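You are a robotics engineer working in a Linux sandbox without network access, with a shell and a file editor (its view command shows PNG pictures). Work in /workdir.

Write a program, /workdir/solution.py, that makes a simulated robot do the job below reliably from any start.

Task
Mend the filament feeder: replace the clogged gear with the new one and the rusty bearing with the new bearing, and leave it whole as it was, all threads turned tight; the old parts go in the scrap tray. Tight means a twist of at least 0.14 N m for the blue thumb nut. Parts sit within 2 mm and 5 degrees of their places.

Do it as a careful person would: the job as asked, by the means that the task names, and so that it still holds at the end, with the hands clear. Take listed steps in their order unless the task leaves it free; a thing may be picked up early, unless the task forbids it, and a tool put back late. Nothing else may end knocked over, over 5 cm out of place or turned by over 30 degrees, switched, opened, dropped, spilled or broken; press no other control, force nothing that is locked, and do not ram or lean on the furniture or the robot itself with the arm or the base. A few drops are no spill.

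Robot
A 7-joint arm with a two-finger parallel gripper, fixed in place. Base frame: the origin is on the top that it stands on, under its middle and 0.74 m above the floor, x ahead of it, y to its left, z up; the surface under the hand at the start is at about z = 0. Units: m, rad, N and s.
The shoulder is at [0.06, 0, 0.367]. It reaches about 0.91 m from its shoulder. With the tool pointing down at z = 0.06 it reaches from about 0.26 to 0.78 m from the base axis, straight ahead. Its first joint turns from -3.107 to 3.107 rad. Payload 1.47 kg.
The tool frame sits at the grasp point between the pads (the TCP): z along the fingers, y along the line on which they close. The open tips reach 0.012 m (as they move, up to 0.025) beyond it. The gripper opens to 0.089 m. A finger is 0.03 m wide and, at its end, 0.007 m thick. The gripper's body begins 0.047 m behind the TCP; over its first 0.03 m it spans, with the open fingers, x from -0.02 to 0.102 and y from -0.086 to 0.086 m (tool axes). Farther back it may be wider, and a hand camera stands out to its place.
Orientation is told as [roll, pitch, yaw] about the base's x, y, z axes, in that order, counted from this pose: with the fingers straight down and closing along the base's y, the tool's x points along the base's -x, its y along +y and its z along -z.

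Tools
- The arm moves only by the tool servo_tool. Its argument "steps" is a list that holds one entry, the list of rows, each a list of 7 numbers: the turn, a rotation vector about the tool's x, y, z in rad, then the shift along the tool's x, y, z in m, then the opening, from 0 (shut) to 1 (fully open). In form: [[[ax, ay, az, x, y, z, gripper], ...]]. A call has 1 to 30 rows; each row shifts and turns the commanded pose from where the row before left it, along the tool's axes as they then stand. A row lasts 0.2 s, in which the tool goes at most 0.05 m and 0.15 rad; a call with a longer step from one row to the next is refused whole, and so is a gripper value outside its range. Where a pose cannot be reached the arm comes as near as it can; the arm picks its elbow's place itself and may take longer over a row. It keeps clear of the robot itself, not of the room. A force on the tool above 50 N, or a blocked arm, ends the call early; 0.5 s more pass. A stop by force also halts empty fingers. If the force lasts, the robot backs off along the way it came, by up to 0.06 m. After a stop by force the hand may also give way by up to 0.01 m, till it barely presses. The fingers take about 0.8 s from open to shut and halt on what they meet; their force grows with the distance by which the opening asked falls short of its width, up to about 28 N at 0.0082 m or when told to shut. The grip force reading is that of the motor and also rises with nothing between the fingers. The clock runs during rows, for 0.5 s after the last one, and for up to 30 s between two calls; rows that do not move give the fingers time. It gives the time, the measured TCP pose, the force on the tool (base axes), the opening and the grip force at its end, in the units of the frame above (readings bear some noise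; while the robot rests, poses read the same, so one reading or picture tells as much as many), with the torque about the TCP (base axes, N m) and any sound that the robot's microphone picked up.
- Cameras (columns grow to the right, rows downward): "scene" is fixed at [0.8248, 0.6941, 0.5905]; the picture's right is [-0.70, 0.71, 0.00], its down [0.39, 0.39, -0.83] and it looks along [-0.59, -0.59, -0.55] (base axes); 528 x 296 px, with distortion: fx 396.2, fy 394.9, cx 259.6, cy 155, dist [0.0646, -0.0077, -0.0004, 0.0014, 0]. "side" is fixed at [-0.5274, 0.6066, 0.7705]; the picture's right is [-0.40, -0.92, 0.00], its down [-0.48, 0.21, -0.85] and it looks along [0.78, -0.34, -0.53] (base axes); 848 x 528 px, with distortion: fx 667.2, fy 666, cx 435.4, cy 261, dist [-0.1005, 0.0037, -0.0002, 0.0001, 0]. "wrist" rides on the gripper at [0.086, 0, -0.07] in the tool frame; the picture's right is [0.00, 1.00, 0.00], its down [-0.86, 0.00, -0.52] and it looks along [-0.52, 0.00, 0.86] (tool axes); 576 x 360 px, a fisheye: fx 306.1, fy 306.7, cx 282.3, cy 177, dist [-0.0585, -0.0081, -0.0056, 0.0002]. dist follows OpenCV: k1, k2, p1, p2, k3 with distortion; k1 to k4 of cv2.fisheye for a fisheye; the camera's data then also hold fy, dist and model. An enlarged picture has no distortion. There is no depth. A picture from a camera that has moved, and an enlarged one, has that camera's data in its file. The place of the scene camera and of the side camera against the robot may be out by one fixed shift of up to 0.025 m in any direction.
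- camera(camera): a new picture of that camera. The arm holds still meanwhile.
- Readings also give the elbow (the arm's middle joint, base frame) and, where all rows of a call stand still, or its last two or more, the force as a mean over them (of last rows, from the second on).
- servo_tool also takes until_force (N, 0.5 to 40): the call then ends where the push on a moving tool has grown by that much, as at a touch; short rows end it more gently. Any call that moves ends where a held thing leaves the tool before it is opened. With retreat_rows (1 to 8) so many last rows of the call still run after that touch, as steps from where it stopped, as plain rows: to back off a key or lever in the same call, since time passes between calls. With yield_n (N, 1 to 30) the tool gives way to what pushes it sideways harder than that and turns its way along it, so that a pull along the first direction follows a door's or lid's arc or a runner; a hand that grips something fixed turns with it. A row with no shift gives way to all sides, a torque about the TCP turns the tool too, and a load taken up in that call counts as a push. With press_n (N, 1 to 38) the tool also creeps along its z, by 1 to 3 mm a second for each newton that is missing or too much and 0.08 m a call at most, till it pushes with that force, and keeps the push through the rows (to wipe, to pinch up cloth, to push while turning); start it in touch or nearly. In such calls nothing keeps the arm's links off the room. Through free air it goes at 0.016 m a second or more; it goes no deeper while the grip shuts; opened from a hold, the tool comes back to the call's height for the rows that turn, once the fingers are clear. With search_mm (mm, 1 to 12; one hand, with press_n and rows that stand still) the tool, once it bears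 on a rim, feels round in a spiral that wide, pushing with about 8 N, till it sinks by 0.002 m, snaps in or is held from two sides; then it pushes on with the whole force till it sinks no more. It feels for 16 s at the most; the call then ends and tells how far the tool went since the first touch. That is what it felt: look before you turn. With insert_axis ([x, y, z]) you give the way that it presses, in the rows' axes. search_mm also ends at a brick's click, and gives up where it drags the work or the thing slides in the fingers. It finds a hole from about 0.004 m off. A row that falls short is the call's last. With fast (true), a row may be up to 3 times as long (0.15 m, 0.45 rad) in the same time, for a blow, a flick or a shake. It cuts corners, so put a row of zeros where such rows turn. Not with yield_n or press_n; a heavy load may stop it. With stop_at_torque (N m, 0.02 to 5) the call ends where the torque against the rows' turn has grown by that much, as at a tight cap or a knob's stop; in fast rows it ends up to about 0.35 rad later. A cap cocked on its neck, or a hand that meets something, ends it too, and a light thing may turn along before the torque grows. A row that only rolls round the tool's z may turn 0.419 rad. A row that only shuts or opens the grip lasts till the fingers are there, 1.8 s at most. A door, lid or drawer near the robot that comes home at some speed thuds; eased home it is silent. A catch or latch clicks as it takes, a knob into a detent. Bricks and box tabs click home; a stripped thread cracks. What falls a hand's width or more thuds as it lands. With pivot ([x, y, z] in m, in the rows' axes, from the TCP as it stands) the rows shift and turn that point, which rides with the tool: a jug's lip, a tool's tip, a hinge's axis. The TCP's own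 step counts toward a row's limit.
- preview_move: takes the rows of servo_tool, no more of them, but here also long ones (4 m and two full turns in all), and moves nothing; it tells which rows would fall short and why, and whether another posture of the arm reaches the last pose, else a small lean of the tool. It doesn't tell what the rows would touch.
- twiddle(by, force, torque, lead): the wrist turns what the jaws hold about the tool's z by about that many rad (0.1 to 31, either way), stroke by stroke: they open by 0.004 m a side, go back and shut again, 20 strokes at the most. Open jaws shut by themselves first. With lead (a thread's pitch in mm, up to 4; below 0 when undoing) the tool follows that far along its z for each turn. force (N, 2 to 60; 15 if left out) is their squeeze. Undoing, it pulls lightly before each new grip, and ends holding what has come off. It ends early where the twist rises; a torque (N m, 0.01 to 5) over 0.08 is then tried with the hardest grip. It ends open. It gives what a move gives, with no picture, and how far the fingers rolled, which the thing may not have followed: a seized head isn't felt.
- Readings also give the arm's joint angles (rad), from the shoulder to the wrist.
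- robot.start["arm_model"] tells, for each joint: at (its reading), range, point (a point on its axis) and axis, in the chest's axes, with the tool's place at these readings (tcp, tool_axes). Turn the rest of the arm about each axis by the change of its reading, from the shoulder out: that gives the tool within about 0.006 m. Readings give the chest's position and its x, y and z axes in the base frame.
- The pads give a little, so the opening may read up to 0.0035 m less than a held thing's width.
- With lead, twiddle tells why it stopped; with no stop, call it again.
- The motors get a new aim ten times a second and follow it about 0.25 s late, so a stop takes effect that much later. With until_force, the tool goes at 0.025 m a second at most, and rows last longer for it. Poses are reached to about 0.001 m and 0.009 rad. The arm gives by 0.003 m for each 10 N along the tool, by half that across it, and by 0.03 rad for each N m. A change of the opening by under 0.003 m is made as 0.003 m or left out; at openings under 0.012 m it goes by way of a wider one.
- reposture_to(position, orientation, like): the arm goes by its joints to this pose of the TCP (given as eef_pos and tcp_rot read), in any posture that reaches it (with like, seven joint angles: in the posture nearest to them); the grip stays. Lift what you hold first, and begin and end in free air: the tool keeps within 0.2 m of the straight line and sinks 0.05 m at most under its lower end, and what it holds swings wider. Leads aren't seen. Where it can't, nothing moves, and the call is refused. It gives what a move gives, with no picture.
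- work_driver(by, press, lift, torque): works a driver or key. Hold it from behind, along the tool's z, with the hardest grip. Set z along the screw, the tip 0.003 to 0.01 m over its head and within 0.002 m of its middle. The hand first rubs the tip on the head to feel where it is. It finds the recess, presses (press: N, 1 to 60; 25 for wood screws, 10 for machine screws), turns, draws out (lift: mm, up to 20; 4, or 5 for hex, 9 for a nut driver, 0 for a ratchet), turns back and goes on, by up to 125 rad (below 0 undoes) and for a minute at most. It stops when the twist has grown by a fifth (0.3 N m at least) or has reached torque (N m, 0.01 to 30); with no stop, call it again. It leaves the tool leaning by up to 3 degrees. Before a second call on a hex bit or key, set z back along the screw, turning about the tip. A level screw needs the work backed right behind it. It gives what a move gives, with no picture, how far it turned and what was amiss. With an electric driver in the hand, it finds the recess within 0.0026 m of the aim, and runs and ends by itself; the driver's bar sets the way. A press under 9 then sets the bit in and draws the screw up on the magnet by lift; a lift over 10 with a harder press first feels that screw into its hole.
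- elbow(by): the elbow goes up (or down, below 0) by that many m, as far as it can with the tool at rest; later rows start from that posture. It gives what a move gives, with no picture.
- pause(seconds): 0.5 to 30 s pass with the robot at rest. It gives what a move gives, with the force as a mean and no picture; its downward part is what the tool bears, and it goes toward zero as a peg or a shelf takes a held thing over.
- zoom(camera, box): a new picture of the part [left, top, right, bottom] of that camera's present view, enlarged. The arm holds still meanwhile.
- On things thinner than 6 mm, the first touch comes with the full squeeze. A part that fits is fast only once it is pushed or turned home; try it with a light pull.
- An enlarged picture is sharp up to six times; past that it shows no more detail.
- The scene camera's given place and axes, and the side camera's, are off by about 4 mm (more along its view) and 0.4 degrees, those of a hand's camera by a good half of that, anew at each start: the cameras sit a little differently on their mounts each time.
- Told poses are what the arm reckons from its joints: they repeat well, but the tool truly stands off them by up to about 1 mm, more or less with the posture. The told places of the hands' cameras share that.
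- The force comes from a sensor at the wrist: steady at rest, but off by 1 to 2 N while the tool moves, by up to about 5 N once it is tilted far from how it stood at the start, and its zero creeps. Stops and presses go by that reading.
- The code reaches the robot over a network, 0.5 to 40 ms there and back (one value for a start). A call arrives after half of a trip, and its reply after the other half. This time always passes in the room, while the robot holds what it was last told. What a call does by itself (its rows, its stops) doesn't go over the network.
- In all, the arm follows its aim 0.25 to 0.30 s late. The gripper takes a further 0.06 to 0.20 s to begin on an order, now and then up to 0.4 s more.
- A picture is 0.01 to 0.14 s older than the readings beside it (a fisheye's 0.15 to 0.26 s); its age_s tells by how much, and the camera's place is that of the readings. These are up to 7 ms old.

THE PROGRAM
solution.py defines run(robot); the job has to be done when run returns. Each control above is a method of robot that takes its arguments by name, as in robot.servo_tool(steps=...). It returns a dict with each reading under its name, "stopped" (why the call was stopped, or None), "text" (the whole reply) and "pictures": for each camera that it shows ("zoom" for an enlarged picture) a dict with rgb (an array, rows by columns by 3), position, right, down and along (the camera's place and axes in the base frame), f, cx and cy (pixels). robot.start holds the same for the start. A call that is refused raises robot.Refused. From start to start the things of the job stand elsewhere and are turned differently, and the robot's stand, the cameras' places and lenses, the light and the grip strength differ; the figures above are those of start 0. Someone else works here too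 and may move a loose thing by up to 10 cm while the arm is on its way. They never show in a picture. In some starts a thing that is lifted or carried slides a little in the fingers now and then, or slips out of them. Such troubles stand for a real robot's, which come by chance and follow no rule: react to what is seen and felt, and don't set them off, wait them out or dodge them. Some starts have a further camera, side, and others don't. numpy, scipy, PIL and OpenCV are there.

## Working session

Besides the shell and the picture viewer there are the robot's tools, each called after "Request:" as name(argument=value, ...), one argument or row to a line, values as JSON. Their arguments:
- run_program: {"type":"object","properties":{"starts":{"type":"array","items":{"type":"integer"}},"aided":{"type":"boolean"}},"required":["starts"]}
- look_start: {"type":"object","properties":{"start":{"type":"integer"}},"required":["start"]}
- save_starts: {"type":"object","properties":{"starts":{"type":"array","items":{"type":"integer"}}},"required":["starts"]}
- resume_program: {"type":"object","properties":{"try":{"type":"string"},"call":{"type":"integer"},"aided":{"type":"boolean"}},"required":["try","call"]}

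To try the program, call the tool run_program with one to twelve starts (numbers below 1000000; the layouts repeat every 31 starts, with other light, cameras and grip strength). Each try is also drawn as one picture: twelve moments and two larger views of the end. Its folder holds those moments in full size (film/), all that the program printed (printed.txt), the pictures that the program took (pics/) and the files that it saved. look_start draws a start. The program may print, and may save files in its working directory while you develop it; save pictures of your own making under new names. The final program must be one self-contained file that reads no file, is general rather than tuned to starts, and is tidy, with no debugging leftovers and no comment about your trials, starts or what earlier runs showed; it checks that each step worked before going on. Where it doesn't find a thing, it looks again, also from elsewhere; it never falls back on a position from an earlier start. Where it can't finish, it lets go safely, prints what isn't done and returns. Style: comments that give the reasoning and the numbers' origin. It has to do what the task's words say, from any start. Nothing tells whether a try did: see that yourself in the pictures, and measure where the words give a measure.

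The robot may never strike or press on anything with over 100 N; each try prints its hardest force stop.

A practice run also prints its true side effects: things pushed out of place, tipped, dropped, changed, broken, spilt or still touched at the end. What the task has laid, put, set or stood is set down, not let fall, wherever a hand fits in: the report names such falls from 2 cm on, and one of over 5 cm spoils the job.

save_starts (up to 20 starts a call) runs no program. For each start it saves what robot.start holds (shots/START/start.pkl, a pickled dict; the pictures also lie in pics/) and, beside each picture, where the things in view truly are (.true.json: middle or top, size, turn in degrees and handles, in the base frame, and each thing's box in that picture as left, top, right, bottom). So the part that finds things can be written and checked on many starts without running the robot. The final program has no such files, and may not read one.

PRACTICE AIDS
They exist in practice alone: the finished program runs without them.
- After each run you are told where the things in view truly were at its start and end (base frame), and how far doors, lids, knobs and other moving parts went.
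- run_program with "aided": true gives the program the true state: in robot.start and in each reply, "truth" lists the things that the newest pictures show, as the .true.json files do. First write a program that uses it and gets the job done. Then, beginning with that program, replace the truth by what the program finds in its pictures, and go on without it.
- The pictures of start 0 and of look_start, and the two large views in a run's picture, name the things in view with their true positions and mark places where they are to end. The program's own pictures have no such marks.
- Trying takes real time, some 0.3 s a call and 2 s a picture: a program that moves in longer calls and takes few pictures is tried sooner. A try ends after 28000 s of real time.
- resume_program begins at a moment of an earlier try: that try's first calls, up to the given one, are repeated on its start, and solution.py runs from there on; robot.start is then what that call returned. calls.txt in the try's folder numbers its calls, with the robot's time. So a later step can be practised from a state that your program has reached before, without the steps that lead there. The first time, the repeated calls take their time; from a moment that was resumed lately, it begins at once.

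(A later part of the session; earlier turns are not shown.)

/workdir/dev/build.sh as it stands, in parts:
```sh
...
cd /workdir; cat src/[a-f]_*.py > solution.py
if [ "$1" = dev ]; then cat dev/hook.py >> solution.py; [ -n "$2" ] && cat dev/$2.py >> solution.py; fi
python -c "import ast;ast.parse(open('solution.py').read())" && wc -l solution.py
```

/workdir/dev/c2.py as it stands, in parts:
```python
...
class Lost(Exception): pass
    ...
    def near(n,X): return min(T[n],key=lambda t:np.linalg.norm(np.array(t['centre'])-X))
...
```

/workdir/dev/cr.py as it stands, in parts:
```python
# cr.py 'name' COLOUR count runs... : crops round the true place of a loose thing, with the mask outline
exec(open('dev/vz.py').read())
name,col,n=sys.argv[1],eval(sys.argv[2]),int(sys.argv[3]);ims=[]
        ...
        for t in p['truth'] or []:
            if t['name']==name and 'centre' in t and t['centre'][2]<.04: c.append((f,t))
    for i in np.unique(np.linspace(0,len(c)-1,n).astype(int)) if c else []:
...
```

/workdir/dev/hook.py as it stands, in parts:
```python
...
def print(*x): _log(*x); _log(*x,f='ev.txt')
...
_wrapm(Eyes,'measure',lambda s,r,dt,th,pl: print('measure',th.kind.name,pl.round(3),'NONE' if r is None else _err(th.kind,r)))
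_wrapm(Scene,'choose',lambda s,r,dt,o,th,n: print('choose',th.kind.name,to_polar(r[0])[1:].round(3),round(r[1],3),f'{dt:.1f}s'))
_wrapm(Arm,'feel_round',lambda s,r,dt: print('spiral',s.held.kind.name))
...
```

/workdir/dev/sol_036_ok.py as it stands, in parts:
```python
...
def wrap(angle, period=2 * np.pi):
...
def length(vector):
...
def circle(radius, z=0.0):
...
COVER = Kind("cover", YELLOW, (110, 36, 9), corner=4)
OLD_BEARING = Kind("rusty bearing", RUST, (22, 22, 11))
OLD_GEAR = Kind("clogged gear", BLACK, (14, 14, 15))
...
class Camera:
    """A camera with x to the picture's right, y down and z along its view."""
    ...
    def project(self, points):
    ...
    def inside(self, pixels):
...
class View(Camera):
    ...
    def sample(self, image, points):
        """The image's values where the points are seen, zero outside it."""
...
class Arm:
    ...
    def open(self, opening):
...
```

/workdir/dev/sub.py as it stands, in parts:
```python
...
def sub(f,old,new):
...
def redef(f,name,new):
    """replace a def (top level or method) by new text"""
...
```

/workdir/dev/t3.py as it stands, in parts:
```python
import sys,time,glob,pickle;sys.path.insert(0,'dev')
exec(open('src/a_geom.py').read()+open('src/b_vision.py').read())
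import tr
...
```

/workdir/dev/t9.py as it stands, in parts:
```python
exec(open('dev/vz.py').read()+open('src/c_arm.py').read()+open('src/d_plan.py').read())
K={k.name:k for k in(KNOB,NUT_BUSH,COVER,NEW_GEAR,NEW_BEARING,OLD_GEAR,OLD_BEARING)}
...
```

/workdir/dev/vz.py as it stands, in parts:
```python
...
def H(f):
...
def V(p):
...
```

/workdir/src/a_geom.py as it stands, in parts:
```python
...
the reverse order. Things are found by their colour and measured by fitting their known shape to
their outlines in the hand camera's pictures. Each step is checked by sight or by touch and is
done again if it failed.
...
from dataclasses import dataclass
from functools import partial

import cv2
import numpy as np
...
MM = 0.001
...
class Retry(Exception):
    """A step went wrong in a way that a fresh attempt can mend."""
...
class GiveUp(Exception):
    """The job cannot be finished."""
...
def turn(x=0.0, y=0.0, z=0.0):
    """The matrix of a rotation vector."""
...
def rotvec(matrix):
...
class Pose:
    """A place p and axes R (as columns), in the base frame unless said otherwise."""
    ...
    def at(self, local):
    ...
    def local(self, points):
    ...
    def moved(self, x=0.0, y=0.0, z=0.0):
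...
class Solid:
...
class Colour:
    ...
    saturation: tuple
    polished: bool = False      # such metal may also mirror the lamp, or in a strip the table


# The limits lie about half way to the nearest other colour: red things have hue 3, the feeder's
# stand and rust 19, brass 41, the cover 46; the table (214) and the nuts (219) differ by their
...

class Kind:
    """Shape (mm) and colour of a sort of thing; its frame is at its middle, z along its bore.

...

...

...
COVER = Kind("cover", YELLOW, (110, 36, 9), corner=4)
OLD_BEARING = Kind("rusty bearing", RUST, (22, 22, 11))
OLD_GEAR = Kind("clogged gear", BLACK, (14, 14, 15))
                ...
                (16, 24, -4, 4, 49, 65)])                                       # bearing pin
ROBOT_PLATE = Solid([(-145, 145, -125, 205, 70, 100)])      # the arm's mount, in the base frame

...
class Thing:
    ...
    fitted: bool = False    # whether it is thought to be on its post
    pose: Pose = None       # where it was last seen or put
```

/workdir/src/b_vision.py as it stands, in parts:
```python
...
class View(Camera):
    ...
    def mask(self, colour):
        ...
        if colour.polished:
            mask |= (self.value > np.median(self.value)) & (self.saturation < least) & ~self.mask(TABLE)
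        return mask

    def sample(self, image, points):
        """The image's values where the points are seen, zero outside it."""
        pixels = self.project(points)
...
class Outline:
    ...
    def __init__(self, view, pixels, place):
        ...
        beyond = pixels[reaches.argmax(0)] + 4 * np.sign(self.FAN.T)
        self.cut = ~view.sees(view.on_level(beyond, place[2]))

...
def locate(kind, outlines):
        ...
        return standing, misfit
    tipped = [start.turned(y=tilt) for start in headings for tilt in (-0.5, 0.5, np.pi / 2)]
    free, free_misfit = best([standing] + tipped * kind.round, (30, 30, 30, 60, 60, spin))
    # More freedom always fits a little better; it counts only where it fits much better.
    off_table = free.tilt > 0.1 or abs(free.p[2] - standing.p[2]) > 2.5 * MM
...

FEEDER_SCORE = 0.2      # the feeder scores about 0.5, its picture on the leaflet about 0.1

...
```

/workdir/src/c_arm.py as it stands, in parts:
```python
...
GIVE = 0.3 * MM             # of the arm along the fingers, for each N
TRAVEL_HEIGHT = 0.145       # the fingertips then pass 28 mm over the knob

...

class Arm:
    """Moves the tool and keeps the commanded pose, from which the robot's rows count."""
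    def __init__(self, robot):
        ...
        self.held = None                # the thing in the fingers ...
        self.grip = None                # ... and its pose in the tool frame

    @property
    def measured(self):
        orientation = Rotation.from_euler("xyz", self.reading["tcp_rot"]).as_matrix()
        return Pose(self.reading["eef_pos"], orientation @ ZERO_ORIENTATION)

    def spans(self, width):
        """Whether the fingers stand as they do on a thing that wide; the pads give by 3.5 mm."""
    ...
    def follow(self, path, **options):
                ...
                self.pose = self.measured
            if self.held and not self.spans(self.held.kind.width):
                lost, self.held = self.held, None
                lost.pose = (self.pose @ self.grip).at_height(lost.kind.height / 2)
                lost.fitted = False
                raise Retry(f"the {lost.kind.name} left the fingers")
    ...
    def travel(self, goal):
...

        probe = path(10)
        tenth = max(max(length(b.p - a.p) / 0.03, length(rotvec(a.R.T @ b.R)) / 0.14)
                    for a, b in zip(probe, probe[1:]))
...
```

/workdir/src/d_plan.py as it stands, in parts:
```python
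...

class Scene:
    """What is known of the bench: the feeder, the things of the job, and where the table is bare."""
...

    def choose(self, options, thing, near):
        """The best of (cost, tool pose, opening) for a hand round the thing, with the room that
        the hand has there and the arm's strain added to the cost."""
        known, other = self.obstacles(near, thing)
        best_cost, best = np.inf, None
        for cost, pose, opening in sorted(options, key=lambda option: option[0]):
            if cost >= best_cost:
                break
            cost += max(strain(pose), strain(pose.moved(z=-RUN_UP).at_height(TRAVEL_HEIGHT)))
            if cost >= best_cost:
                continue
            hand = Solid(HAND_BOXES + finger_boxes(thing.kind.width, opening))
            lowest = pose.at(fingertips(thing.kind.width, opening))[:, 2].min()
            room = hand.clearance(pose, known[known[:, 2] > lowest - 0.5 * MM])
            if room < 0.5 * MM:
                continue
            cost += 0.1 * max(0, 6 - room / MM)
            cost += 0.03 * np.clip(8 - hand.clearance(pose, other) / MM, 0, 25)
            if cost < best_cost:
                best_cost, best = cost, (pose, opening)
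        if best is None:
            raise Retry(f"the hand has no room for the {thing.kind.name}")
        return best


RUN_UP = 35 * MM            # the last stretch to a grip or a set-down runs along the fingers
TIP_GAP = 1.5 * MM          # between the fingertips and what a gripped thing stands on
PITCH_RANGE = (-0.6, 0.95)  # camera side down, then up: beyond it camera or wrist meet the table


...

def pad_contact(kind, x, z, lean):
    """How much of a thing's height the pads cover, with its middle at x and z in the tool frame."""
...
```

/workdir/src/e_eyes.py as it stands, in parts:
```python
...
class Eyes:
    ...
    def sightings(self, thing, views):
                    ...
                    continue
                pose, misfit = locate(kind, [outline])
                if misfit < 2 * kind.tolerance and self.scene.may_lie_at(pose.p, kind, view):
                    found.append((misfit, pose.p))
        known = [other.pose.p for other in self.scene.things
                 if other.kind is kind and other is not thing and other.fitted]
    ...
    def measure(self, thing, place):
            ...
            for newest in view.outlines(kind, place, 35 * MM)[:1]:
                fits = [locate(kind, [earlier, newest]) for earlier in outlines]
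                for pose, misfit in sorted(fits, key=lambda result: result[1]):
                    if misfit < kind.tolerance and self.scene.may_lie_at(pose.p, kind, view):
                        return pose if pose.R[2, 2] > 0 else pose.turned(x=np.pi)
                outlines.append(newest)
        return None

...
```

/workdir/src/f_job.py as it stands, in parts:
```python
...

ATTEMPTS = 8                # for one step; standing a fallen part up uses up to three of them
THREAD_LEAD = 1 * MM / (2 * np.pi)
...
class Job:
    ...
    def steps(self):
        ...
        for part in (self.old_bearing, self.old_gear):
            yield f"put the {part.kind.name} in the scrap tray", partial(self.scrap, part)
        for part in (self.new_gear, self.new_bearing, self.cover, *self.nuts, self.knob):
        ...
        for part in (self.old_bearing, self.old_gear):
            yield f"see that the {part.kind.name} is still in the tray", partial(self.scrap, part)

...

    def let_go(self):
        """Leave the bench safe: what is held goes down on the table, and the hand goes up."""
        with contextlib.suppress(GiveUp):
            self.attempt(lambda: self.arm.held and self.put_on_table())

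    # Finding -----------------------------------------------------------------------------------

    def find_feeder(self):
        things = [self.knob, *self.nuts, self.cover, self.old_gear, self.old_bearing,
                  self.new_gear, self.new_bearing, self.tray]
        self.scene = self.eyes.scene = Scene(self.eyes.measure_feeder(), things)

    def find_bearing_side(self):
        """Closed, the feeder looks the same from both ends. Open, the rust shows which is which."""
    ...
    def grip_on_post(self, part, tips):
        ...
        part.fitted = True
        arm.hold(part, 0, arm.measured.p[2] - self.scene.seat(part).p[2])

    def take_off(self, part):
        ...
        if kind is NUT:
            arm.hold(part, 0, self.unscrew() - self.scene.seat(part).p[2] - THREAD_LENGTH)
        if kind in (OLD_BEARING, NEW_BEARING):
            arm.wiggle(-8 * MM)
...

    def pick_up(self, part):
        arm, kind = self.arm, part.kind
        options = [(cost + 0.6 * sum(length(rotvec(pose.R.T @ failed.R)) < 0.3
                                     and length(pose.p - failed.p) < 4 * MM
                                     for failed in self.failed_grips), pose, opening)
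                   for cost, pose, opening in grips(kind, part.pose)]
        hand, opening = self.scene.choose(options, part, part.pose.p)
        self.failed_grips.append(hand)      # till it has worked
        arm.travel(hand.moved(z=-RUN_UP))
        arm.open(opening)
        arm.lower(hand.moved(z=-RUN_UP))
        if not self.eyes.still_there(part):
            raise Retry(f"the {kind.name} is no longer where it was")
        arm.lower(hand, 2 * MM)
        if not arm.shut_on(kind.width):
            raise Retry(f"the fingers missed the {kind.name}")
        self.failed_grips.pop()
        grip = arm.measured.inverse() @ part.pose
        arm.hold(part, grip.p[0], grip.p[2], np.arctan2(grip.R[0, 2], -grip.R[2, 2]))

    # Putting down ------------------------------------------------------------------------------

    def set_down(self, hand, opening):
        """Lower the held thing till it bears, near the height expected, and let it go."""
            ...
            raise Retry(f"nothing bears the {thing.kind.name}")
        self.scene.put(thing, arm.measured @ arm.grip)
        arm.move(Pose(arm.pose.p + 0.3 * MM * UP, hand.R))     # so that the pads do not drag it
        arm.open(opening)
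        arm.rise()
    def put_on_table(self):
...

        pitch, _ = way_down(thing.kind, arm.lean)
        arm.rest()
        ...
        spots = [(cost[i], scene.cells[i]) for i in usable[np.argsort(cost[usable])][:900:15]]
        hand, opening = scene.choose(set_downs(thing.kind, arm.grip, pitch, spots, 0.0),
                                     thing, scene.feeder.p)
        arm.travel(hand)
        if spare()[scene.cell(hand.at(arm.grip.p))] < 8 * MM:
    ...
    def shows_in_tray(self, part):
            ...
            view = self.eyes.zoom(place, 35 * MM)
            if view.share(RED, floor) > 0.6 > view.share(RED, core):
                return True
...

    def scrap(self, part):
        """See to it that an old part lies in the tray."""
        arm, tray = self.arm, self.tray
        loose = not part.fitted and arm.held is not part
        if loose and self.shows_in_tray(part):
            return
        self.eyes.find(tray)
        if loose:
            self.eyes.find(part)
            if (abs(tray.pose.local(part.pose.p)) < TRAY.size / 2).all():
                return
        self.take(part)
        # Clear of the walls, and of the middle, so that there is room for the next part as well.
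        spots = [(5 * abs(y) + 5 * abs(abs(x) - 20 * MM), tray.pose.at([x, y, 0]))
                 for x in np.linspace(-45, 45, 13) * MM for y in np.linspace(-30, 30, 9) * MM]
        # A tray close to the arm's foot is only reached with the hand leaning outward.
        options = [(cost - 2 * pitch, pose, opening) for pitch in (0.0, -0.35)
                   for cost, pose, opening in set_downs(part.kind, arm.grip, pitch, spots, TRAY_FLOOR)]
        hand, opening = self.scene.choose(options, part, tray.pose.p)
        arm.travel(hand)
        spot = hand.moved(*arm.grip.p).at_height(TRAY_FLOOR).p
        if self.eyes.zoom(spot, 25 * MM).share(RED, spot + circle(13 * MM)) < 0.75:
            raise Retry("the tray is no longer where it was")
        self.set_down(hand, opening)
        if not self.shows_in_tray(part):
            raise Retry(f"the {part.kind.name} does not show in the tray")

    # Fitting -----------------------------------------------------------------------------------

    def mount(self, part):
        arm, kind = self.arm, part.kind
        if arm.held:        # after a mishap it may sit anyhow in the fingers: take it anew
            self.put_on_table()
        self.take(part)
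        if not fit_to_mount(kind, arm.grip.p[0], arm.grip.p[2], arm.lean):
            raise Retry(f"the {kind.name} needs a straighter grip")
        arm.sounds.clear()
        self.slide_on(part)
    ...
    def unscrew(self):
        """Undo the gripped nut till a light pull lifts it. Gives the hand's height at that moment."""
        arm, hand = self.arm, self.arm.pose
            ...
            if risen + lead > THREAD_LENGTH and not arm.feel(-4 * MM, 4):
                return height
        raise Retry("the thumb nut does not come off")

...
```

View /workdir/v/a.png

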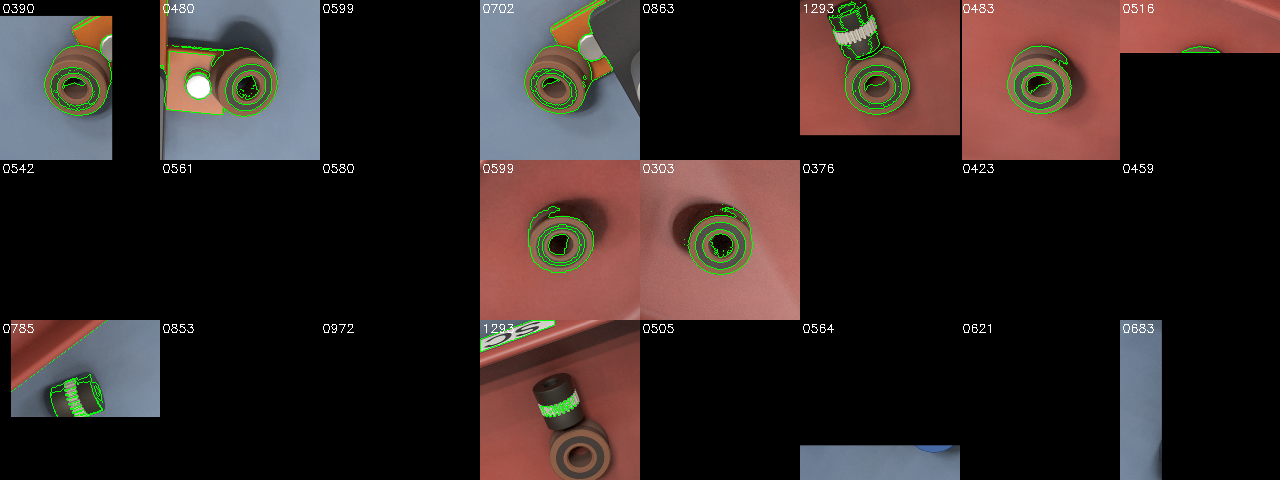

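```bash
cd /workdir && python - <<'EOF'
import re,glob
for f in sorted(glob.glob('runs/0[23][0-6,8]_*/log.txt')):
    L=open(f).read().split('\n')
    for i,l in enumerate(L):
        if 'left the fingers' in l:
            prev=[x for x in L[max(0,i-8):i] if ' p=' in x][-2:]
            nxt=[x for x in L[i:i+120] if 'locate' in x and ' 2 [' in x][:1]
            print(f[5:-8],l.split('the ')[1][:10],' | '.join(re.sub(r'\[\d+ (\d+)s\] (\S{1,22})\S* (\d+) .*p=(\S+).*Mz=\S+ \S+(.{0,18}).*',r'\1 \2 \3 \4\5',x) for x in prev),'=>',[re.sub(r'.* 2 (\[.*?\]).*tilt (\S+).*',r'\1 \2',x) for x in nxt])
EOF
```

```text
022_start0 cover left [312 433s] travel<go<put_on_table 7  p=[0.0806,0.2703,0.1449] r=[-0.002,0.002,-1.649] F=[-0.3,-0.5,-1.2] o=0.0359 Mz=0.02   | 435 travel<go<put_on_table 7 [0.2094,0.2529,0.1453]  row 7: the held  => []
024_start11 thumb nut  [219 303s] rest<put_on_table<lay_aside 1  p=[0.3826,0.1339,0.1488] r=[-0.004,-0.002,-0.748] F=[-0.3,-0.2,-0.3] o=0.022 Mz=0.0   | 306 travel<put_on_table<la 14 [0.3751,0.2067,0.1451]  row 14: the held => ['[0.3739 0.2018 0.0065] 0/0']
028_start0 thumb nut  193 travel<put_on_table<la 14 [0.3449,0.2654,0.1455]   | 196 move<lower<set_down 26 [0.3448,0.2649,0.0868]   row 16: the hel => ['[0.3445 0.2652 0.0065] 0/0']
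028_start11 thumb nut  200 travel<put_on_table<la 17 [0.456,0.0977,0.1441]   | 203 move<lower<set_down 26 [0.456,0.0969,0.0914]   row 14: the hel => ['[0.4556 0.0966 0.0065] 0/0']
028_start11 thumb nut  947 rest<shut_on<pick_up 1 [0.4561,0.0968,0.0264]   | 950 move<rise<take 12 [0.455,0.0965,0.1468] thud  row 12: the => ['[0.454  0.0973 0.0065] 0/0']
035_start2 thumb nut  325 rest<put_on_table<lay_ 1 [0.3142,-0.1246,0.1451]   | 328 travel<put_on_table<la 14 [0.3475,-0.0562,0.1455] thud  row 12: the => ['[ 0.3436 -0.0695  0.0065] 0/0']
```

```bash
cd /workdir && cat > /tmp/t.py <<'EOF'
exec(open('dev/vz.py').read())
def st(v,P):
    P=P[v.inside(v.project(P))]
    if len(P)<5: return '-'
    h=wrap(v.sample(v.hue,P),360);s=v.sample(v.saturation,P);V=v.sample(v.value,P)/np.median(v.value)
    return '%4.0f s%.2f-%.2f v%.2f'%(np.median(h),*np.percentile(s,[10,90]),np.median(V))
for d in sorted(glob.glob('runs/03[05]_*')):
    fs=sorted(glob.glob(d+'/p*.pkl'))[-2:];o=d[5:].ljust(12)
    for f,name in zip(fs,['rusty bearing','clogged gear']):
        p=H(f);v=V(p);t=[t for t in p['truth'] or [] if t['name']==name]
        if not t: continue
        c=np.array(t[0]['centre']);e=v.pose.p-c;e[2]=0;e/=length(e)
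        def side(r,z): C=circle(r,z); return c+C[C@e>.6*r]
        if name[0]=='r': o+=' rust '+st(v,c+circle(.00975,.005))+' seal '+st(v,c+circle(.0075,.005))
        else: o+=' |gear top '+st(v,c+circle(.005,.007))+' side '+st(v,side(.007,-.005))+' floor '+st(v,c+circle(.022,-.008))
    print(o.replace('0.','.'))
EOF
python /tmp/t.py
```

```text
030_start12  rust   19 s.44-.60 v.92 seal   24 s.15-.38 v.55 |gear top   35 s.21-.23 v.42 side    9 s.60-.90 v.18 floor    6 s.48-.68 v1.02
030_start18  rust   14 s.40-.55 v.74 seal   16 s.33-.42 v.63 |gear top   25 s.16-.31 v.08 side   -6 s.23-.50 v.11 floor -141 s.09-.54 v.52
030_start20  rust   19 s.52-.57 v.93 seal   25 s.20-.27 v.42 |gear top   35 s.20-.23 v.46 side    7 s.78-.88 v.21 floor    6 s.50-.70 v.95
030_start3   rust   20 s.41-.56 v.98 seal   28 s.11-.40 v.48 |gear top   43 s.15-.17 v.41 side   11 s.42-.78 v.24 floor    6 s.48-.55 v1.09
030_start5   rust   18 s.40-.54 v.92 seal   19 s.09-.31 v.44 |gear top   37 s.11-.15 v.32 side    6 s.42-.57 v.31 floor    4 s.56-.59 v1.02
030_start6   rust   19 s.53-.58 v.88 seal   23 s.15-.19 v.43 |gear top   35 s.17-.22 v.42 side    8 s.65-.79 v.23 floor    6 s.51-.60 v1.05
035_start18  rust   17 s.39-.55 v.89 seal   16 s.11-.37 v.42 |gear top   23 s.12-.19 v.27 side    6 s.37-.79 v.24 floor    3 s.59-.65 v1.08
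035_start2   rust   19 s.50-.54 v.91 seal   21 s.09-.12 v.46 |gear top   39 s.12-.14 v.44 side    6 s.65-.84 v.22 floor    4 s.51-.56 v1.05
035_start24  rust   18 s.44-.54 v.92 seal   17 s.08-.22 v.42 |gear top   40 s.08-.10 v.47 side    5 s.58-.82 v.24 floor    3 s.45-.64 v.91
035_start28  rust   20 s.57-.60 v.94 seal   27 s.24-.27 v.41 |gear top   37 s.23-.26 v.46 side    7 s.78-.89 v.23 floor    7 s.56-.73 v.94
035_start30  rust   20 s.48-.53 v.91 seal   28 s.07-.10 v.39 |gear top   56 s.10-.12 v.37 side    8 s.50-.65 v.29 floor    4 s.57-.62 v1.06
035_start6   rust   19 s.53-.57 v.87 seal   24 s.14-.19 v.42 |gear top   37 s.17-.20 v.41 side    7 s.62-.84 v.23 floor    5 s.51-.59 v1.05
035_start7   rust   17 s.48-.52 v1.03 seal    6 s.06-.10 v.50 |gear top   30 s.06-.09 v.75 side    5 s.73-.93 v.20 floor    2 s.42-.73 v1.43
035_start9   rust   19 s.54-.58 v1.00 seal   23 s.18-.21 v.43 |gear top   33 s.20-.23 v.34 side    7 s.61-.68 v.46 floor    6 s.61-.67 v1.04
```

```bash
cd /workdir && python - <<'EOF'
exec(open('dev/sub.py').read())
sub('dev/cr.py',"and t['centre'][2]<.04: c.append((f,t))","and t['centre'][2]<.04 and (abs(Camera(dict(p,rgb=np.zeros((576,576,3)))).project(t['centre'])-288)<220).all(): c.append((f,t))")
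EOF
python dev/cr.py 'blue thumb nut' DEEP_BLUE 4 037_start27 && cp v/a.png v/b.png && python dev/cr.py 'new gear' BRASS 4 037_start14:872:898 && cp v/a.png v/c.png && python dev/cr.py 'red hand knob' RED 3 037_start16:92:121 037_start16:122:150 037_start14:78:100 && python -c "
import cv2,numpy as np;cv2.imwrite('v/a.png',np.vstack([np.hstack([cv2.imread('v/b.png')[:,:640],cv2.imread('v/c.png')[:,:640]]),cv2.imread('v/a.png')[:160]]))"
```

```text
(no output)
```

View /workdir/v/a.png

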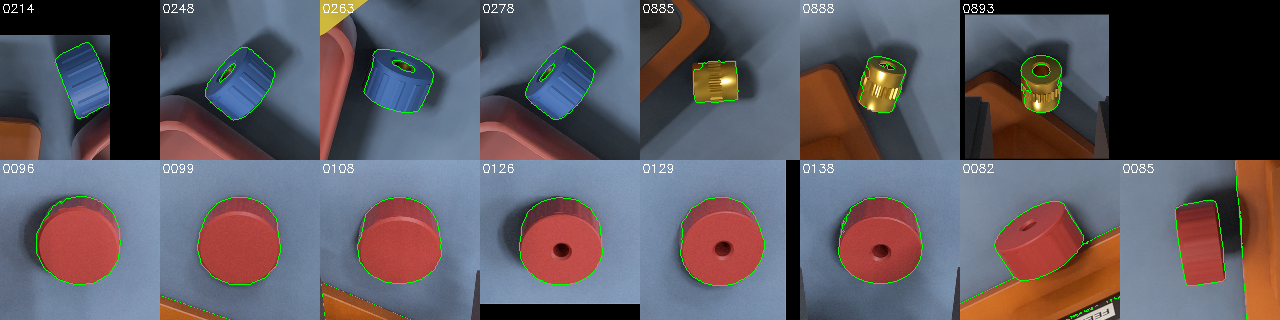

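```bash
cd /workdir && cp -r src dev/src_036 && cat > /tmp/e.py <<'EOF'
exec(open('dev/sub.py').read())
# ---- colours
s=open('src/a_geom.py').read()
a,b=s.index('# The limits lie about half way'),s.index('class Kind:')
s=s[:a]+'''# The limits lie about half way to the nearest other colour. Red things have hue 3, rust and the
# feeder's stand 19, brass 41, the cover 46. The table (214) and the nuts (219) differ by their
# saturation, 0.3 against 0.67; grey things take up to 0.27 from the colour of the light.
RED = Colour((-30, 12), (0.28, 1.0))
PALE_RED = Colour((-45, 12), (0.12, 1.0))   # the tray's floor, where the lamp may glare
RUST = Colour((11, 32), (0.25, 0.68))
YELLOW = Colour((26, 90), (0.25, 1.0))
BRASS = Colour((26, 90), (0.25, 1.0), polished=True, gap=4 * MM)
DEEP_BLUE = Colour((205, 245), (0.48, 1.0))
BLUE = Colour((195, 240), (0.25, 1.0))      # a nut from afar, paled by blur
TABLE = Colour((195, 235), (0.13, 0.54))
BENCH = Colour((90, 235), (0.13, 1.0))      # the table, or the green block for spares
GREY = Colour((-180, 180), (0.0, 0.35), dark=True)
BLACK = Colour((-180, 180), (0.0, 0.4), dark=True, gap=6 * MM)
WARM = Colour((-60, 120), (0.0, 1.0))       # more red than blue


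'''+s[b:]
open('src/a_geom.py','w').write(s)
sub('a_geom.py','''    polished: bool = False      # such metal may also mirror the lamp, or in a strip the table
''','''    polished: bool = False      # such metal may also mirror the lamp
    dark: bool = False          # darker than most of the picture
    gap: float = 0.0            # a band that wide, of teeth or of mirrored table, may cross it
''')
sub('a_geom.py','Kind("rusty bearing", RUST, (22, 22, 11))','Kind("rusty bearing", GREY, (22, 22, 11), ring=17.4)      # bearings go by their seal')
sub('a_geom.py','''ROBOT_PLATE = Solid''','''LEVELS = (COVER.height, PLATE_TOP, FOOT_HEIGHT[NUT])        # where else a fallen part may lie
ROBOT_PLATE = Solid''')
sub('a_geom.py','''    pose: Pose = None       # where it was last seen or put
''','''    pose: Pose = None       # where it was last seen or put
    fallen: bool = False    # whether it has slipped from the fingers since it was last set down
''')
# ---- vision
sub('b_vision.py','''~self.mask(TABLE)
        return mask
''','''~self.mask(TABLE)
        if colour.dark:
            mask &= (self.value < 0.75 * np.median(self.value)) & ~self.mask(TABLE)
        return mask
''')
redef('b_vision.py','outlines','''
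    def open_to(self, z):
        """The pixels whose rays get down to that height unhindered, worked out for every third."""
        grid = np.indices(self.size // 3).T * 3 + 1
        seen = self.sees(self.on_level(grid.reshape(-1, 2), z), margin=1 * MM)
        return cv2.resize(seen.reshape(grid.shape[:2]).astype(np.uint8), self.size.tolist())

    def outlines(self, kind, near, within):
        """The patches round a point with the colour and about the size of a kind, nearest first."""
        mask = self.mask(kind.colour).astype(np.uint8)
        if kind.colour is BLACK:        # as are the fingers and the feeder's motor
            mask &= self.open_to(near[2])
        gap = kind.colour.gap * self.focal[0] / length(near - self.pose.p)
        bridge = cv2.getStructuringElement(cv2.MORPH_ELLIPSE, (max(3, int(gap) | 1),) * 2)
        mask = cv2.morphologyEx(mask, cv2.MORPH_CLOSE, bridge)
        heights = np.maximum(near[2], np.r_[0, LEVELS] + kind.height / 2)
        found = []
        for contour in cv2.findContours(mask, cv2.RETR_LIST, cv2.CHAIN_APPROX_SIMPLE)[0]:
            if cv2.contourArea(contour, oriented=True) > -20:       # a hole or a speck
                continue
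            centre, radius = cv2.minEnclosingCircle(contour)
            places = np.vstack([self.on_level(centre, z) for z in heights])
            place = places[np.argmax([*self.sees(places[:-1]), True])]      # the lowest one in view
            span = 2 * radius * self.pose.local(place)[2] / self.focal[0]
            if 0.55 < span / kind.span < 1.9 and length((place - near)[:2]) < within:
                found.append(Outline(self, contour[:, 0], place))
        return sorted(found, key=lambda outline: length((outline.place - near)[:2]))
''')
sub('b_vision.py','self.cut = ~view.sees(view.on_level(beyond, place[2]))','self.cut = ~view.sees(view.on_level(beyond, place[2]), margin=1 * MM)')
sub('b_vision.py','''    tipped = [start.turned(y=tilt) for start in headings for tilt in (-0.5, 0.5, np.pi / 2)]
    free, free_misfit = best([standing] + tipped * kind.round, (30, 30, 30, 60, 60, spin))
''','''    tipped = [start.at_height(middle[2]).turned(x=tilt)
              for start in headings for tilt in (-0.5, 0.5, np.pi / 2)]
    free, free_misfit = best([standing] + tipped, (30, 30, 30, 60, 60, spin))
''')
# ---- grips
sub('c_arm.py','''class Arm:''','''class Grip(Pose):
    """How a thing sits in the hand: its pose in the tool frame, centred between the pads."""

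    def __init__(self, kind, pose):
        super().__init__(pose.p * [1, 0, 1], pose.R)
        self.kind = kind
        self.by_faces = abs(self.R[1, 2]) > 0.7
        self.width = kind.height if self.by_faces else kind.width
        self.lean = np.arctan2(self.R[0, 2], -self.R[2, 2])     # of its top, towards the camera

    def contact(self):
        """How much of the thing's side the pads cover."""
        if self.by_faces:
            line = np.array([0, 0, self.kind.width])
        else:
            line = self.R[:, 2] * self.kind.height
        x, _, z = (self.p + np.outer(np.linspace(-0.5, 0.5, 30), line)).T
        return np.mean((abs(x) < PAD_HALF_WIDTH) & (z < tip_reach(self.width))) * length(line)

    def fit_to_mount(self):
        """Whether a part can go on its post as it is held: straight, in the pads' middle, and
        with its foot no higher than the fingertips."""
        x, _, foot = self.at([0, 0, -self.kind.height / 2])
        return (self.R[2, 2] < -np.cos(0.1) and abs(x) < 3.5 * MM and self.contact() > 4 * MM
                and foot > tip_reach(self.width) - 1.5 * MM)

    def way_down(self):
        """The hand's pitch that sets the thing down, and a cost for what is left to do.

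        A thing let go within 25 degrees of upright settles flat. One that is too far over is set
        on its rim, as is one held by its faces, and the next grip stands it up.
        """
        if self.by_faces:
            return 0.0, 1.3
        lean = wrap(self.lean, np.pi if self.kind.either_way_up else 2 * np.pi)
        pitch = np.clip(lean, *PITCH_RANGE)
        if abs(lean - pitch) < 0.45:
            return pitch, 2 * abs(lean - pitch) + 0.3 * pitch ** 2
        lean -= np.sign(lean) * np.pi / 2
        pitch = np.clip(lean, *PITCH_RANGE)
        return pitch, 2.5 + 4 * abs(lean - pitch)


class Arm:''')
sub('c_arm.py','''TRAVEL_HEIGHT = 0.145 ''','''PITCH_RANGE = (-0.6, 0.95)  # camera side down, then up: beyond it camera or wrist meet the table
TRAVEL_HEIGHT = 0.145 ''')
sub('d_plan.py','''PITCH_RANGE = (-0.6, 0.95)  # camera side down, then up: beyond it camera or wrist meet the table
''','')
sub('c_arm.py','# ... and its pose in the tool frame','# ... and how it sits there')
sub('c_arm.py','not self.spans(self.held.kind.width)','not self.spans(self.grip.width)')
sub('c_arm.py','lost.fitted = False','lost.fitted, lost.fallen = False, True')
sub('c_arm.py','''    @property
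    def lean(self):
        """How far the held thing's top leans from the fingers' line towards the camera."""
        return np.arctan2(self.grip.R[0, 2], -self.grip.R[2, 2])

''','')
redef('c_arm.py','hold','''
    def hold(self, thing, pose):
        """Note that the fingers have shut on a thing at that pose."""
        self.held, self.grip = thing, Grip(thing.kind, self.measured.inverse() @ pose)
''')
sub('c_arm.py','''        probe = path(10)
        tenth = max(max(length(b.p - a.p) / 0.03,''','''        probe, step = path(10), 0.015 if self.held else 0.03    # what slips at speed rolls far
        tenth = max(max(length(b.p - a.p) / step,''')
for n in ('pad_contact','fit_to_mount','way_down'): redef('d_plan.py',n,'')
redef('d_plan.py','grips','''
def grip_axes(kind, pose):
    """The hand's orientations that close across a thing's width or on its faces."""
    if kind.round and pose.tilt > 0.01:     # start with a level line of closing
        pose = pose.turned(z=np.arctan2(pose.R[2, 1], pose.R[2, 0]))
    closings = [turn(z=spin) for spin in np.radians(range(0, 360, 10 if kind.round else 180))]
    closings += [turn(x=np.pi / 2), turn(x=-np.pi / 2)]
    for closing, lean in itertools.product(closings, np.radians(range(-180, 180, 5))):
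        axes = pose.R @ closing @ FINGERS_DOWN @ turn(y=lean)
        pitch, bank = np.arcsin(np.clip(axes[2, :2], -1, 1))
        if axes[2, 2] < -0.5 and abs(bank) < 0.53 and abs(pitch - np.clip(pitch, *PITCH_RANGE)) < 0.02:
            yield axes


def grips(kind, pose):
    """All ways to take a thing.

    A grip straight along the bore costs nothing. Any other costs 1 or more, as the thing must
    then be put down and taken anew; it serves for things that are far, hemmed in or fallen over.
    """
    floor = max(0.0, pose.at(kind.body)[:, 2].min())
    for axes in grip_axes(kind, pose):
        centred = Grip(kind, Pose([0, 0, 0], axes.T @ pose.R))
        width, to_do = centred.width, centred.way_down()[1]
        # The larger gap keeps the fingertips over the feeder's stand, 5 mm high.
        for x, margin, gap in itertools.product((0, -10 * MM, 10 * MM), (7 * MM, 2.5 * MM),
                                                (TIP_GAP, 5.8 * MM)):
            drop = (fingertips(width, width + 2 * margin) @ axes[2]).min()
            z = (pose.p[2] - x * axes[2, 0] + drop - floor - gap) / axes[2, 2]
            if centred.tilt < 0.01:
                z = max(z, tip_reach(width) + TIP_GAP - kind.height / 2)
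            grip = Grip(kind, Pose([x, 0, z], centred.R))
            contact = grip.contact()
            if contact < 2.9 * MM:
                continue
            cost = 0.08 * max(0, 7 - contact / MM) + (margin < 5 * MM) * (0.3 + 0.5 * pose.tilt)
            if centred.tilt > 0.01 or not grip.fit_to_mount():
                cost += 1 + to_do + 30 * abs(x)
            yield Option(cost, Pose(pose.p - axes @ grip.p, axes), width, width + 2 * margin)
''')
redef('d_plan.py','set_downs','''
def set_downs(grip, pitch, spots, floor):
    """All ways to bring the held thing down on one of the (cost, place) spots."""
    opening = grip.width + 10 * MM
    low_points = np.vstack([grip.at(grip.kind.body), fingertips(grip.width, opening)])
    for heading in np.radians(range(0, 360, 15)):
        axes = turn(z=heading) @ FINGERS_DOWN @ turn(y=pitch)
        z = floor - (low_points @ axes[2]).min()
        for cost, spot in spots:
            yield Option(cost, Pose(spot - axes @ grip.p, axes).at_height(z), grip.width, opening)
''')
redef('d_plan.py','choose','''
    def choose(self, options, thing, near):
        """The best option for the hand round a thing, with the room that the hand has there and
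        the arm's strain added to its cost."""
        known, other = self.obstacles(near, thing)
        best_cost, best = np.inf, None
        for option in sorted(options, key=lambda option: option.cost):
            cost, pose, width, opening = option
            if cost >= best_cost:
                break
            cost += max(strain(pose), strain(pose.moved(z=-RUN_UP).at_height(TRAVEL_HEIGHT)))
            if cost >= best_cost:
                continue
            hand = Solid(HAND_BOXES + finger_boxes(width, opening))
            lowest = pose.at(fingertips(width, opening))[:, 2].min()
            room = hand.clearance(pose, known[known[:, 2] > lowest - 0.5 * MM]) / MM
            if room < 0.5:
                continue
            cost += 0.1 * max(0, 6 - room) + 0.3 * max(0, 2 - room)
            cost += 0.03 * np.clip(8 - hand.clearance(pose, other) / MM, 0, 25)
            if cost < best_cost:
                best_cost, best = cost, option
        if best is None:
            raise Retry(f"the hand has no room for the {thing.kind.name}")
        return best
''')
sub('d_plan.py','''class Scene:''','''class Option(NamedTuple):
    """A pose for the hand, with the fingers' opening on the thing and clear of it."""
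    cost: float
    pose: Pose
    width: float
    opening: float


class Scene:''')
sub('a_geom.py','from functools import partial\n','from functools import partial\nfrom typing import NamedTuple\n')
# ---- eyes
sub('e_eyes.py','''                pose, misfit = locate(kind, [outline])
                if misfit < 2 * kind.tolerance and self.scene.may_lie_at(pose.p, kind, view):
                    found.append((misfit, pose.p))
''','''                pose, misfit = locate(kind, [outline])
                if misfit < 2 * kind.tolerance and self.scene.may_lie_at(pose.p, kind, view):
                    found.append((misfit, outline.place))   # one view tells its distance badly
''')
sub('e_eyes.py','''                fits = [locate(kind, [earlier, newest]) for earlier in outlines]
''','''                fits = [locate(kind, [earlier, newest]) for earlier in outlines]
                outlines.append(newest)
''')
sub('e_eyes.py','''                        return pose if pose.R[2, 2] > 0 else pose.turned(x=np.pi)
                outlines.append(newest)
''','''                        return top_up(thing, pose, [outline.view for outline in outlines])
''')
sub('b_vision.py','''FEEDER_SCORE =''','''def top_up(thing, pose, views):
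    """The pose with its z through the thing's top, which an outline cannot tell.

    Only the knob's faces differ: it has a blind bore underneath, a dark spot. Where no view
    shows a face well, it is taken to lie as it was put.
    """
    kind, vote = thing.kind, pose.R[2, 2]
    if not kind.either_way_up:
        vote = 0.2 * pose.R[:, 2] @ thing.pose.R[:, 2]
        for view in views:
            eye = pose.local(view.pose.p)
            facing, side = eye[2] / length(eye), np.sign(eye[2])
            middle, bore, face = (view.sample(view.value, pose.at(circle(radius, side * kind.height / 2))).min()
                                  for radius in (0.7 * MM, 2 * MM, 7 * MM))
            vote += -side if min(middle, bore) < 0.8 * face and abs(facing) > 0.25 else facing ** 3
    return pose if vote > 0 else pose.turned(x=np.pi)


FEEDER_SCORE =''')
# ---- job
sub('f_job.py','ATTEMPTS = 8                # for one step; standing a fallen part up uses up to three of them','ATTEMPTS = 12               # for one step; standing a fallen part up uses up to four of them')
sub('f_job.py',"arm.hold(part, 0, arm.measured.p[2] - self.scene.seat(part).p[2])","arm.hold(part, self.scene.seat(part))")
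sub('f_job.py','''            arm.hold(part, 0, self.unscrew() - self.scene.seat(part).p[2] - THREAD_LENGTH)
''','''            lifted = self.unscrew()
            arm.hold(part, self.scene.seat(part).moved(z=THREAD_LENGTH + lifted))
''')
sub('f_job.py',"Gives the hand's height at that moment.","Gives how far that pull has lifted it.")
sub('f_job.py',"                return height\n","                return arm.measured.p[2] - height\n")
redef('f_job.py','pick_up','''
    def pick_up(self, part):
        arm, kind = self.arm, part.kind

        def failures(pose):
            return sum(length(rotvec(pose.R.T @ failed.R)) < 0.5 and length(pose.p - failed.p) < 8 * MM
                       for failed in self.failed_grips)

        options = [option._replace(cost=option.cost + failures(option.pose))
                   for option in grips(kind, part.pose)]
        _, hand, width, opening = self.scene.choose(options, part, part.pose.p)
        self.failed_grips.append(hand)      # till it has worked
        arm.travel(hand.moved(z=-RUN_UP))
        arm.open(opening)
        arm.lower(hand.moved(z=-RUN_UP))
        if not self.eyes.still_there(part):
            raise Retry(f"the {kind.name} is no longer where it was")
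        arm.lower(hand, 2 * MM)
        if not arm.shut_on(width):
            raise Retry(f"the fingers missed the {kind.name}")
        self.failed_grips.pop()
        arm.hold(part, part.pose)
''')
sub('f_job.py','''        self.scene.put(thing, arm.measured @ arm.grip)
''','''        self.scene.put(thing, arm.measured @ arm.grip)
        thing.fallen = False
''')
sub('f_job.py','pitch, _ = way_down(thing.kind, arm.lean)','pitch, _ = arm.grip.way_down()')
sub('f_job.py','''        hand, opening = scene.choose(set_downs(thing.kind, arm.grip, pitch, spots, 0.0),
                                     thing, scene.feeder.p)
''','''        _, hand, _, opening = scene.choose(set_downs(arm.grip, pitch, spots, 0.0), thing, scene.feeder.p)
''')
sub('f_job.py','view.share(RED, floor) > 0.6','view.share(PALE_RED, floor) > 0.6')
redef('f_job.py','scrap','''
    def scrap(self, part):
        """See to it that an old part is set down in the tray; falling into it does not count."""
        arm, tray = self.arm, self.tray
        was_put = not (part.fitted or part.fallen or arm.held is part)
        if was_put and self.shows_in_tray(part):
            return
        self.eyes.find(tray)
        if was_put:     # the tray may have been moved with the part in it
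            self.eyes.find(part)
            if (abs(tray.pose.local(part.pose.p)) < TRAY.size / 2).all():
                return
        self.take(part)
        # Clear of the walls, and of the middle, so that there is room for the next part as well.
        # A tray close to the arm's foot is only reached with the hand leaning outward.
        options = []
        for pitch in (0.0, -0.35):
            spots = [(5 * abs(y) + 5 * abs(abs(x) - 20 * MM) - 2 * pitch, tray.pose.at([x, y, 0]))
                     for x in np.linspace(-45, 45, 13) * MM for y in np.linspace(-30, 30, 9) * MM]
            options += set_downs(arm.grip, pitch, spots, TRAY_FLOOR)
        _, hand, _, opening = self.scene.choose(options, part, tray.pose.p)
        arm.travel(hand)
        spot = hand.moved(*arm.grip.p).at_height(TRAY_FLOOR).p
        if self.eyes.zoom(spot, 25 * MM).share(PALE_RED, spot + circle(13 * MM)) < 0.75:
            raise Retry("the tray is no longer where it was")
        self.set_down(hand, opening)
        if not self.shows_in_tray(part):
            raise Retry(f"the {part.kind.name} does not show in the tray")

    def take_out(self, part):
        """Scrap an old part. Once it is off the feeder, trouble with it does not hold up the repair."""
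        with contextlib.suppress(GiveUp):
            self.attempt(partial(self.scrap, part))
        if part.fitted:
            raise GiveUp(f"the {part.kind.name} does not come off")
        self.let_go()
''')
sub('f_job.py','''yield f"put the {part.kind.name} in the scrap tray", partial(self.scrap, part)''','''yield f"take out the {part.kind.name}", partial(self.take_out, part)''')
sub('f_job.py','is still in the tray"','is in the scrap tray"')
sub('f_job.py','fit_to_mount(kind, arm.grip.p[0], arm.grip.p[2], arm.lean)','arm.grip.fit_to_mount()')
redef('f_job.py','let_go','''
    def let_go(self):
        """Empty the hand and raise it. What it holds goes down on bare table, failing that on
        whatever is below."""
        arm = self.arm
        with contextlib.suppress(GiveUp):
            self.attempt(lambda: arm.held and self.put_on_table())
        if arm.held:
            with contextlib.suppress(Retry, self.refused):
                arm.move(arm.pose.at_height(0), 2 * MM, until_force=2.5)
                arm.open(arm.grip.width + 10 * MM)
                arm.rise()
''')
sub('dev/hook.py',"to_polar(r[0])[1:].round(3),round(r[1],3)","to_polar(r[1])[1:].round(2),round(r[2]*1000),round(r[3]*1000)")
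EOF
python /tmp/e.py && dev/build.sh && python -m pyflakes solution.py; grep -n "arm.lean\|way_down(\|pad_contact" solution.py; head -c 1500 dev/t3.py
```

```text
1589 solution.py
616:    def way_down(self):
963:        width, to_do = centred.width, centred.way_down()[1]
1365:        pitch, _ = arm.grip.way_down()
import sys,time,glob,pickle;sys.path.insert(0,'dev')
exec(open('src/a_geom.py').read()+open('src/b_vision.py').read())
import tr
np.set_printoptions(suppress=True,linewidth=200)
cal={}
for d in sorted(glob.glob('runs/01[67]_*')):
    L=lambda n:pickle.load(open(f'{d}/{n}.pkl','rb'))
    p=L('f0');T={t['name']:t for t in p['truth']};c=T['feeder cover']
    sc,P=find_feeder(View(p));t=time.time();views=[View(L(f'f{i}')) for i in range(6)]
    F,m,e=calibrate(views,P);cal[d]=(F.p,F.R,m)
    print(d[9:],f"{sc:.2f} {length(P.p[:2]-c['centre'][:2])*1000:.0f}mm {np.degrees(wrap(P.yaw-np.radians(c['yaw']),np.pi)):.0f} ->",((F.p[:2]-c['centre'][:2])*1000).round(1),np.degrees(wrap(F.yaw-np.radians(c['yaw']),np.pi)).round(2),(m*1000).round(1),round(e*1000,2),f'{time.time()-t:.1f}s')
pickle.dump(cal,open('dev/cal.pkl','wb'))

pose=F.moved(x=STUD_X,z=.0825)
for v in views:
    for o in v.outlines(NUT_BUSH,pose.at([0,0,.006]),.015)[:1]:
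        if length(o.place-pose.p)<.015: print(o.misfit(NUT_BUSH,pose)[::6].round(2))
python3.13: No module named pyflakes
```

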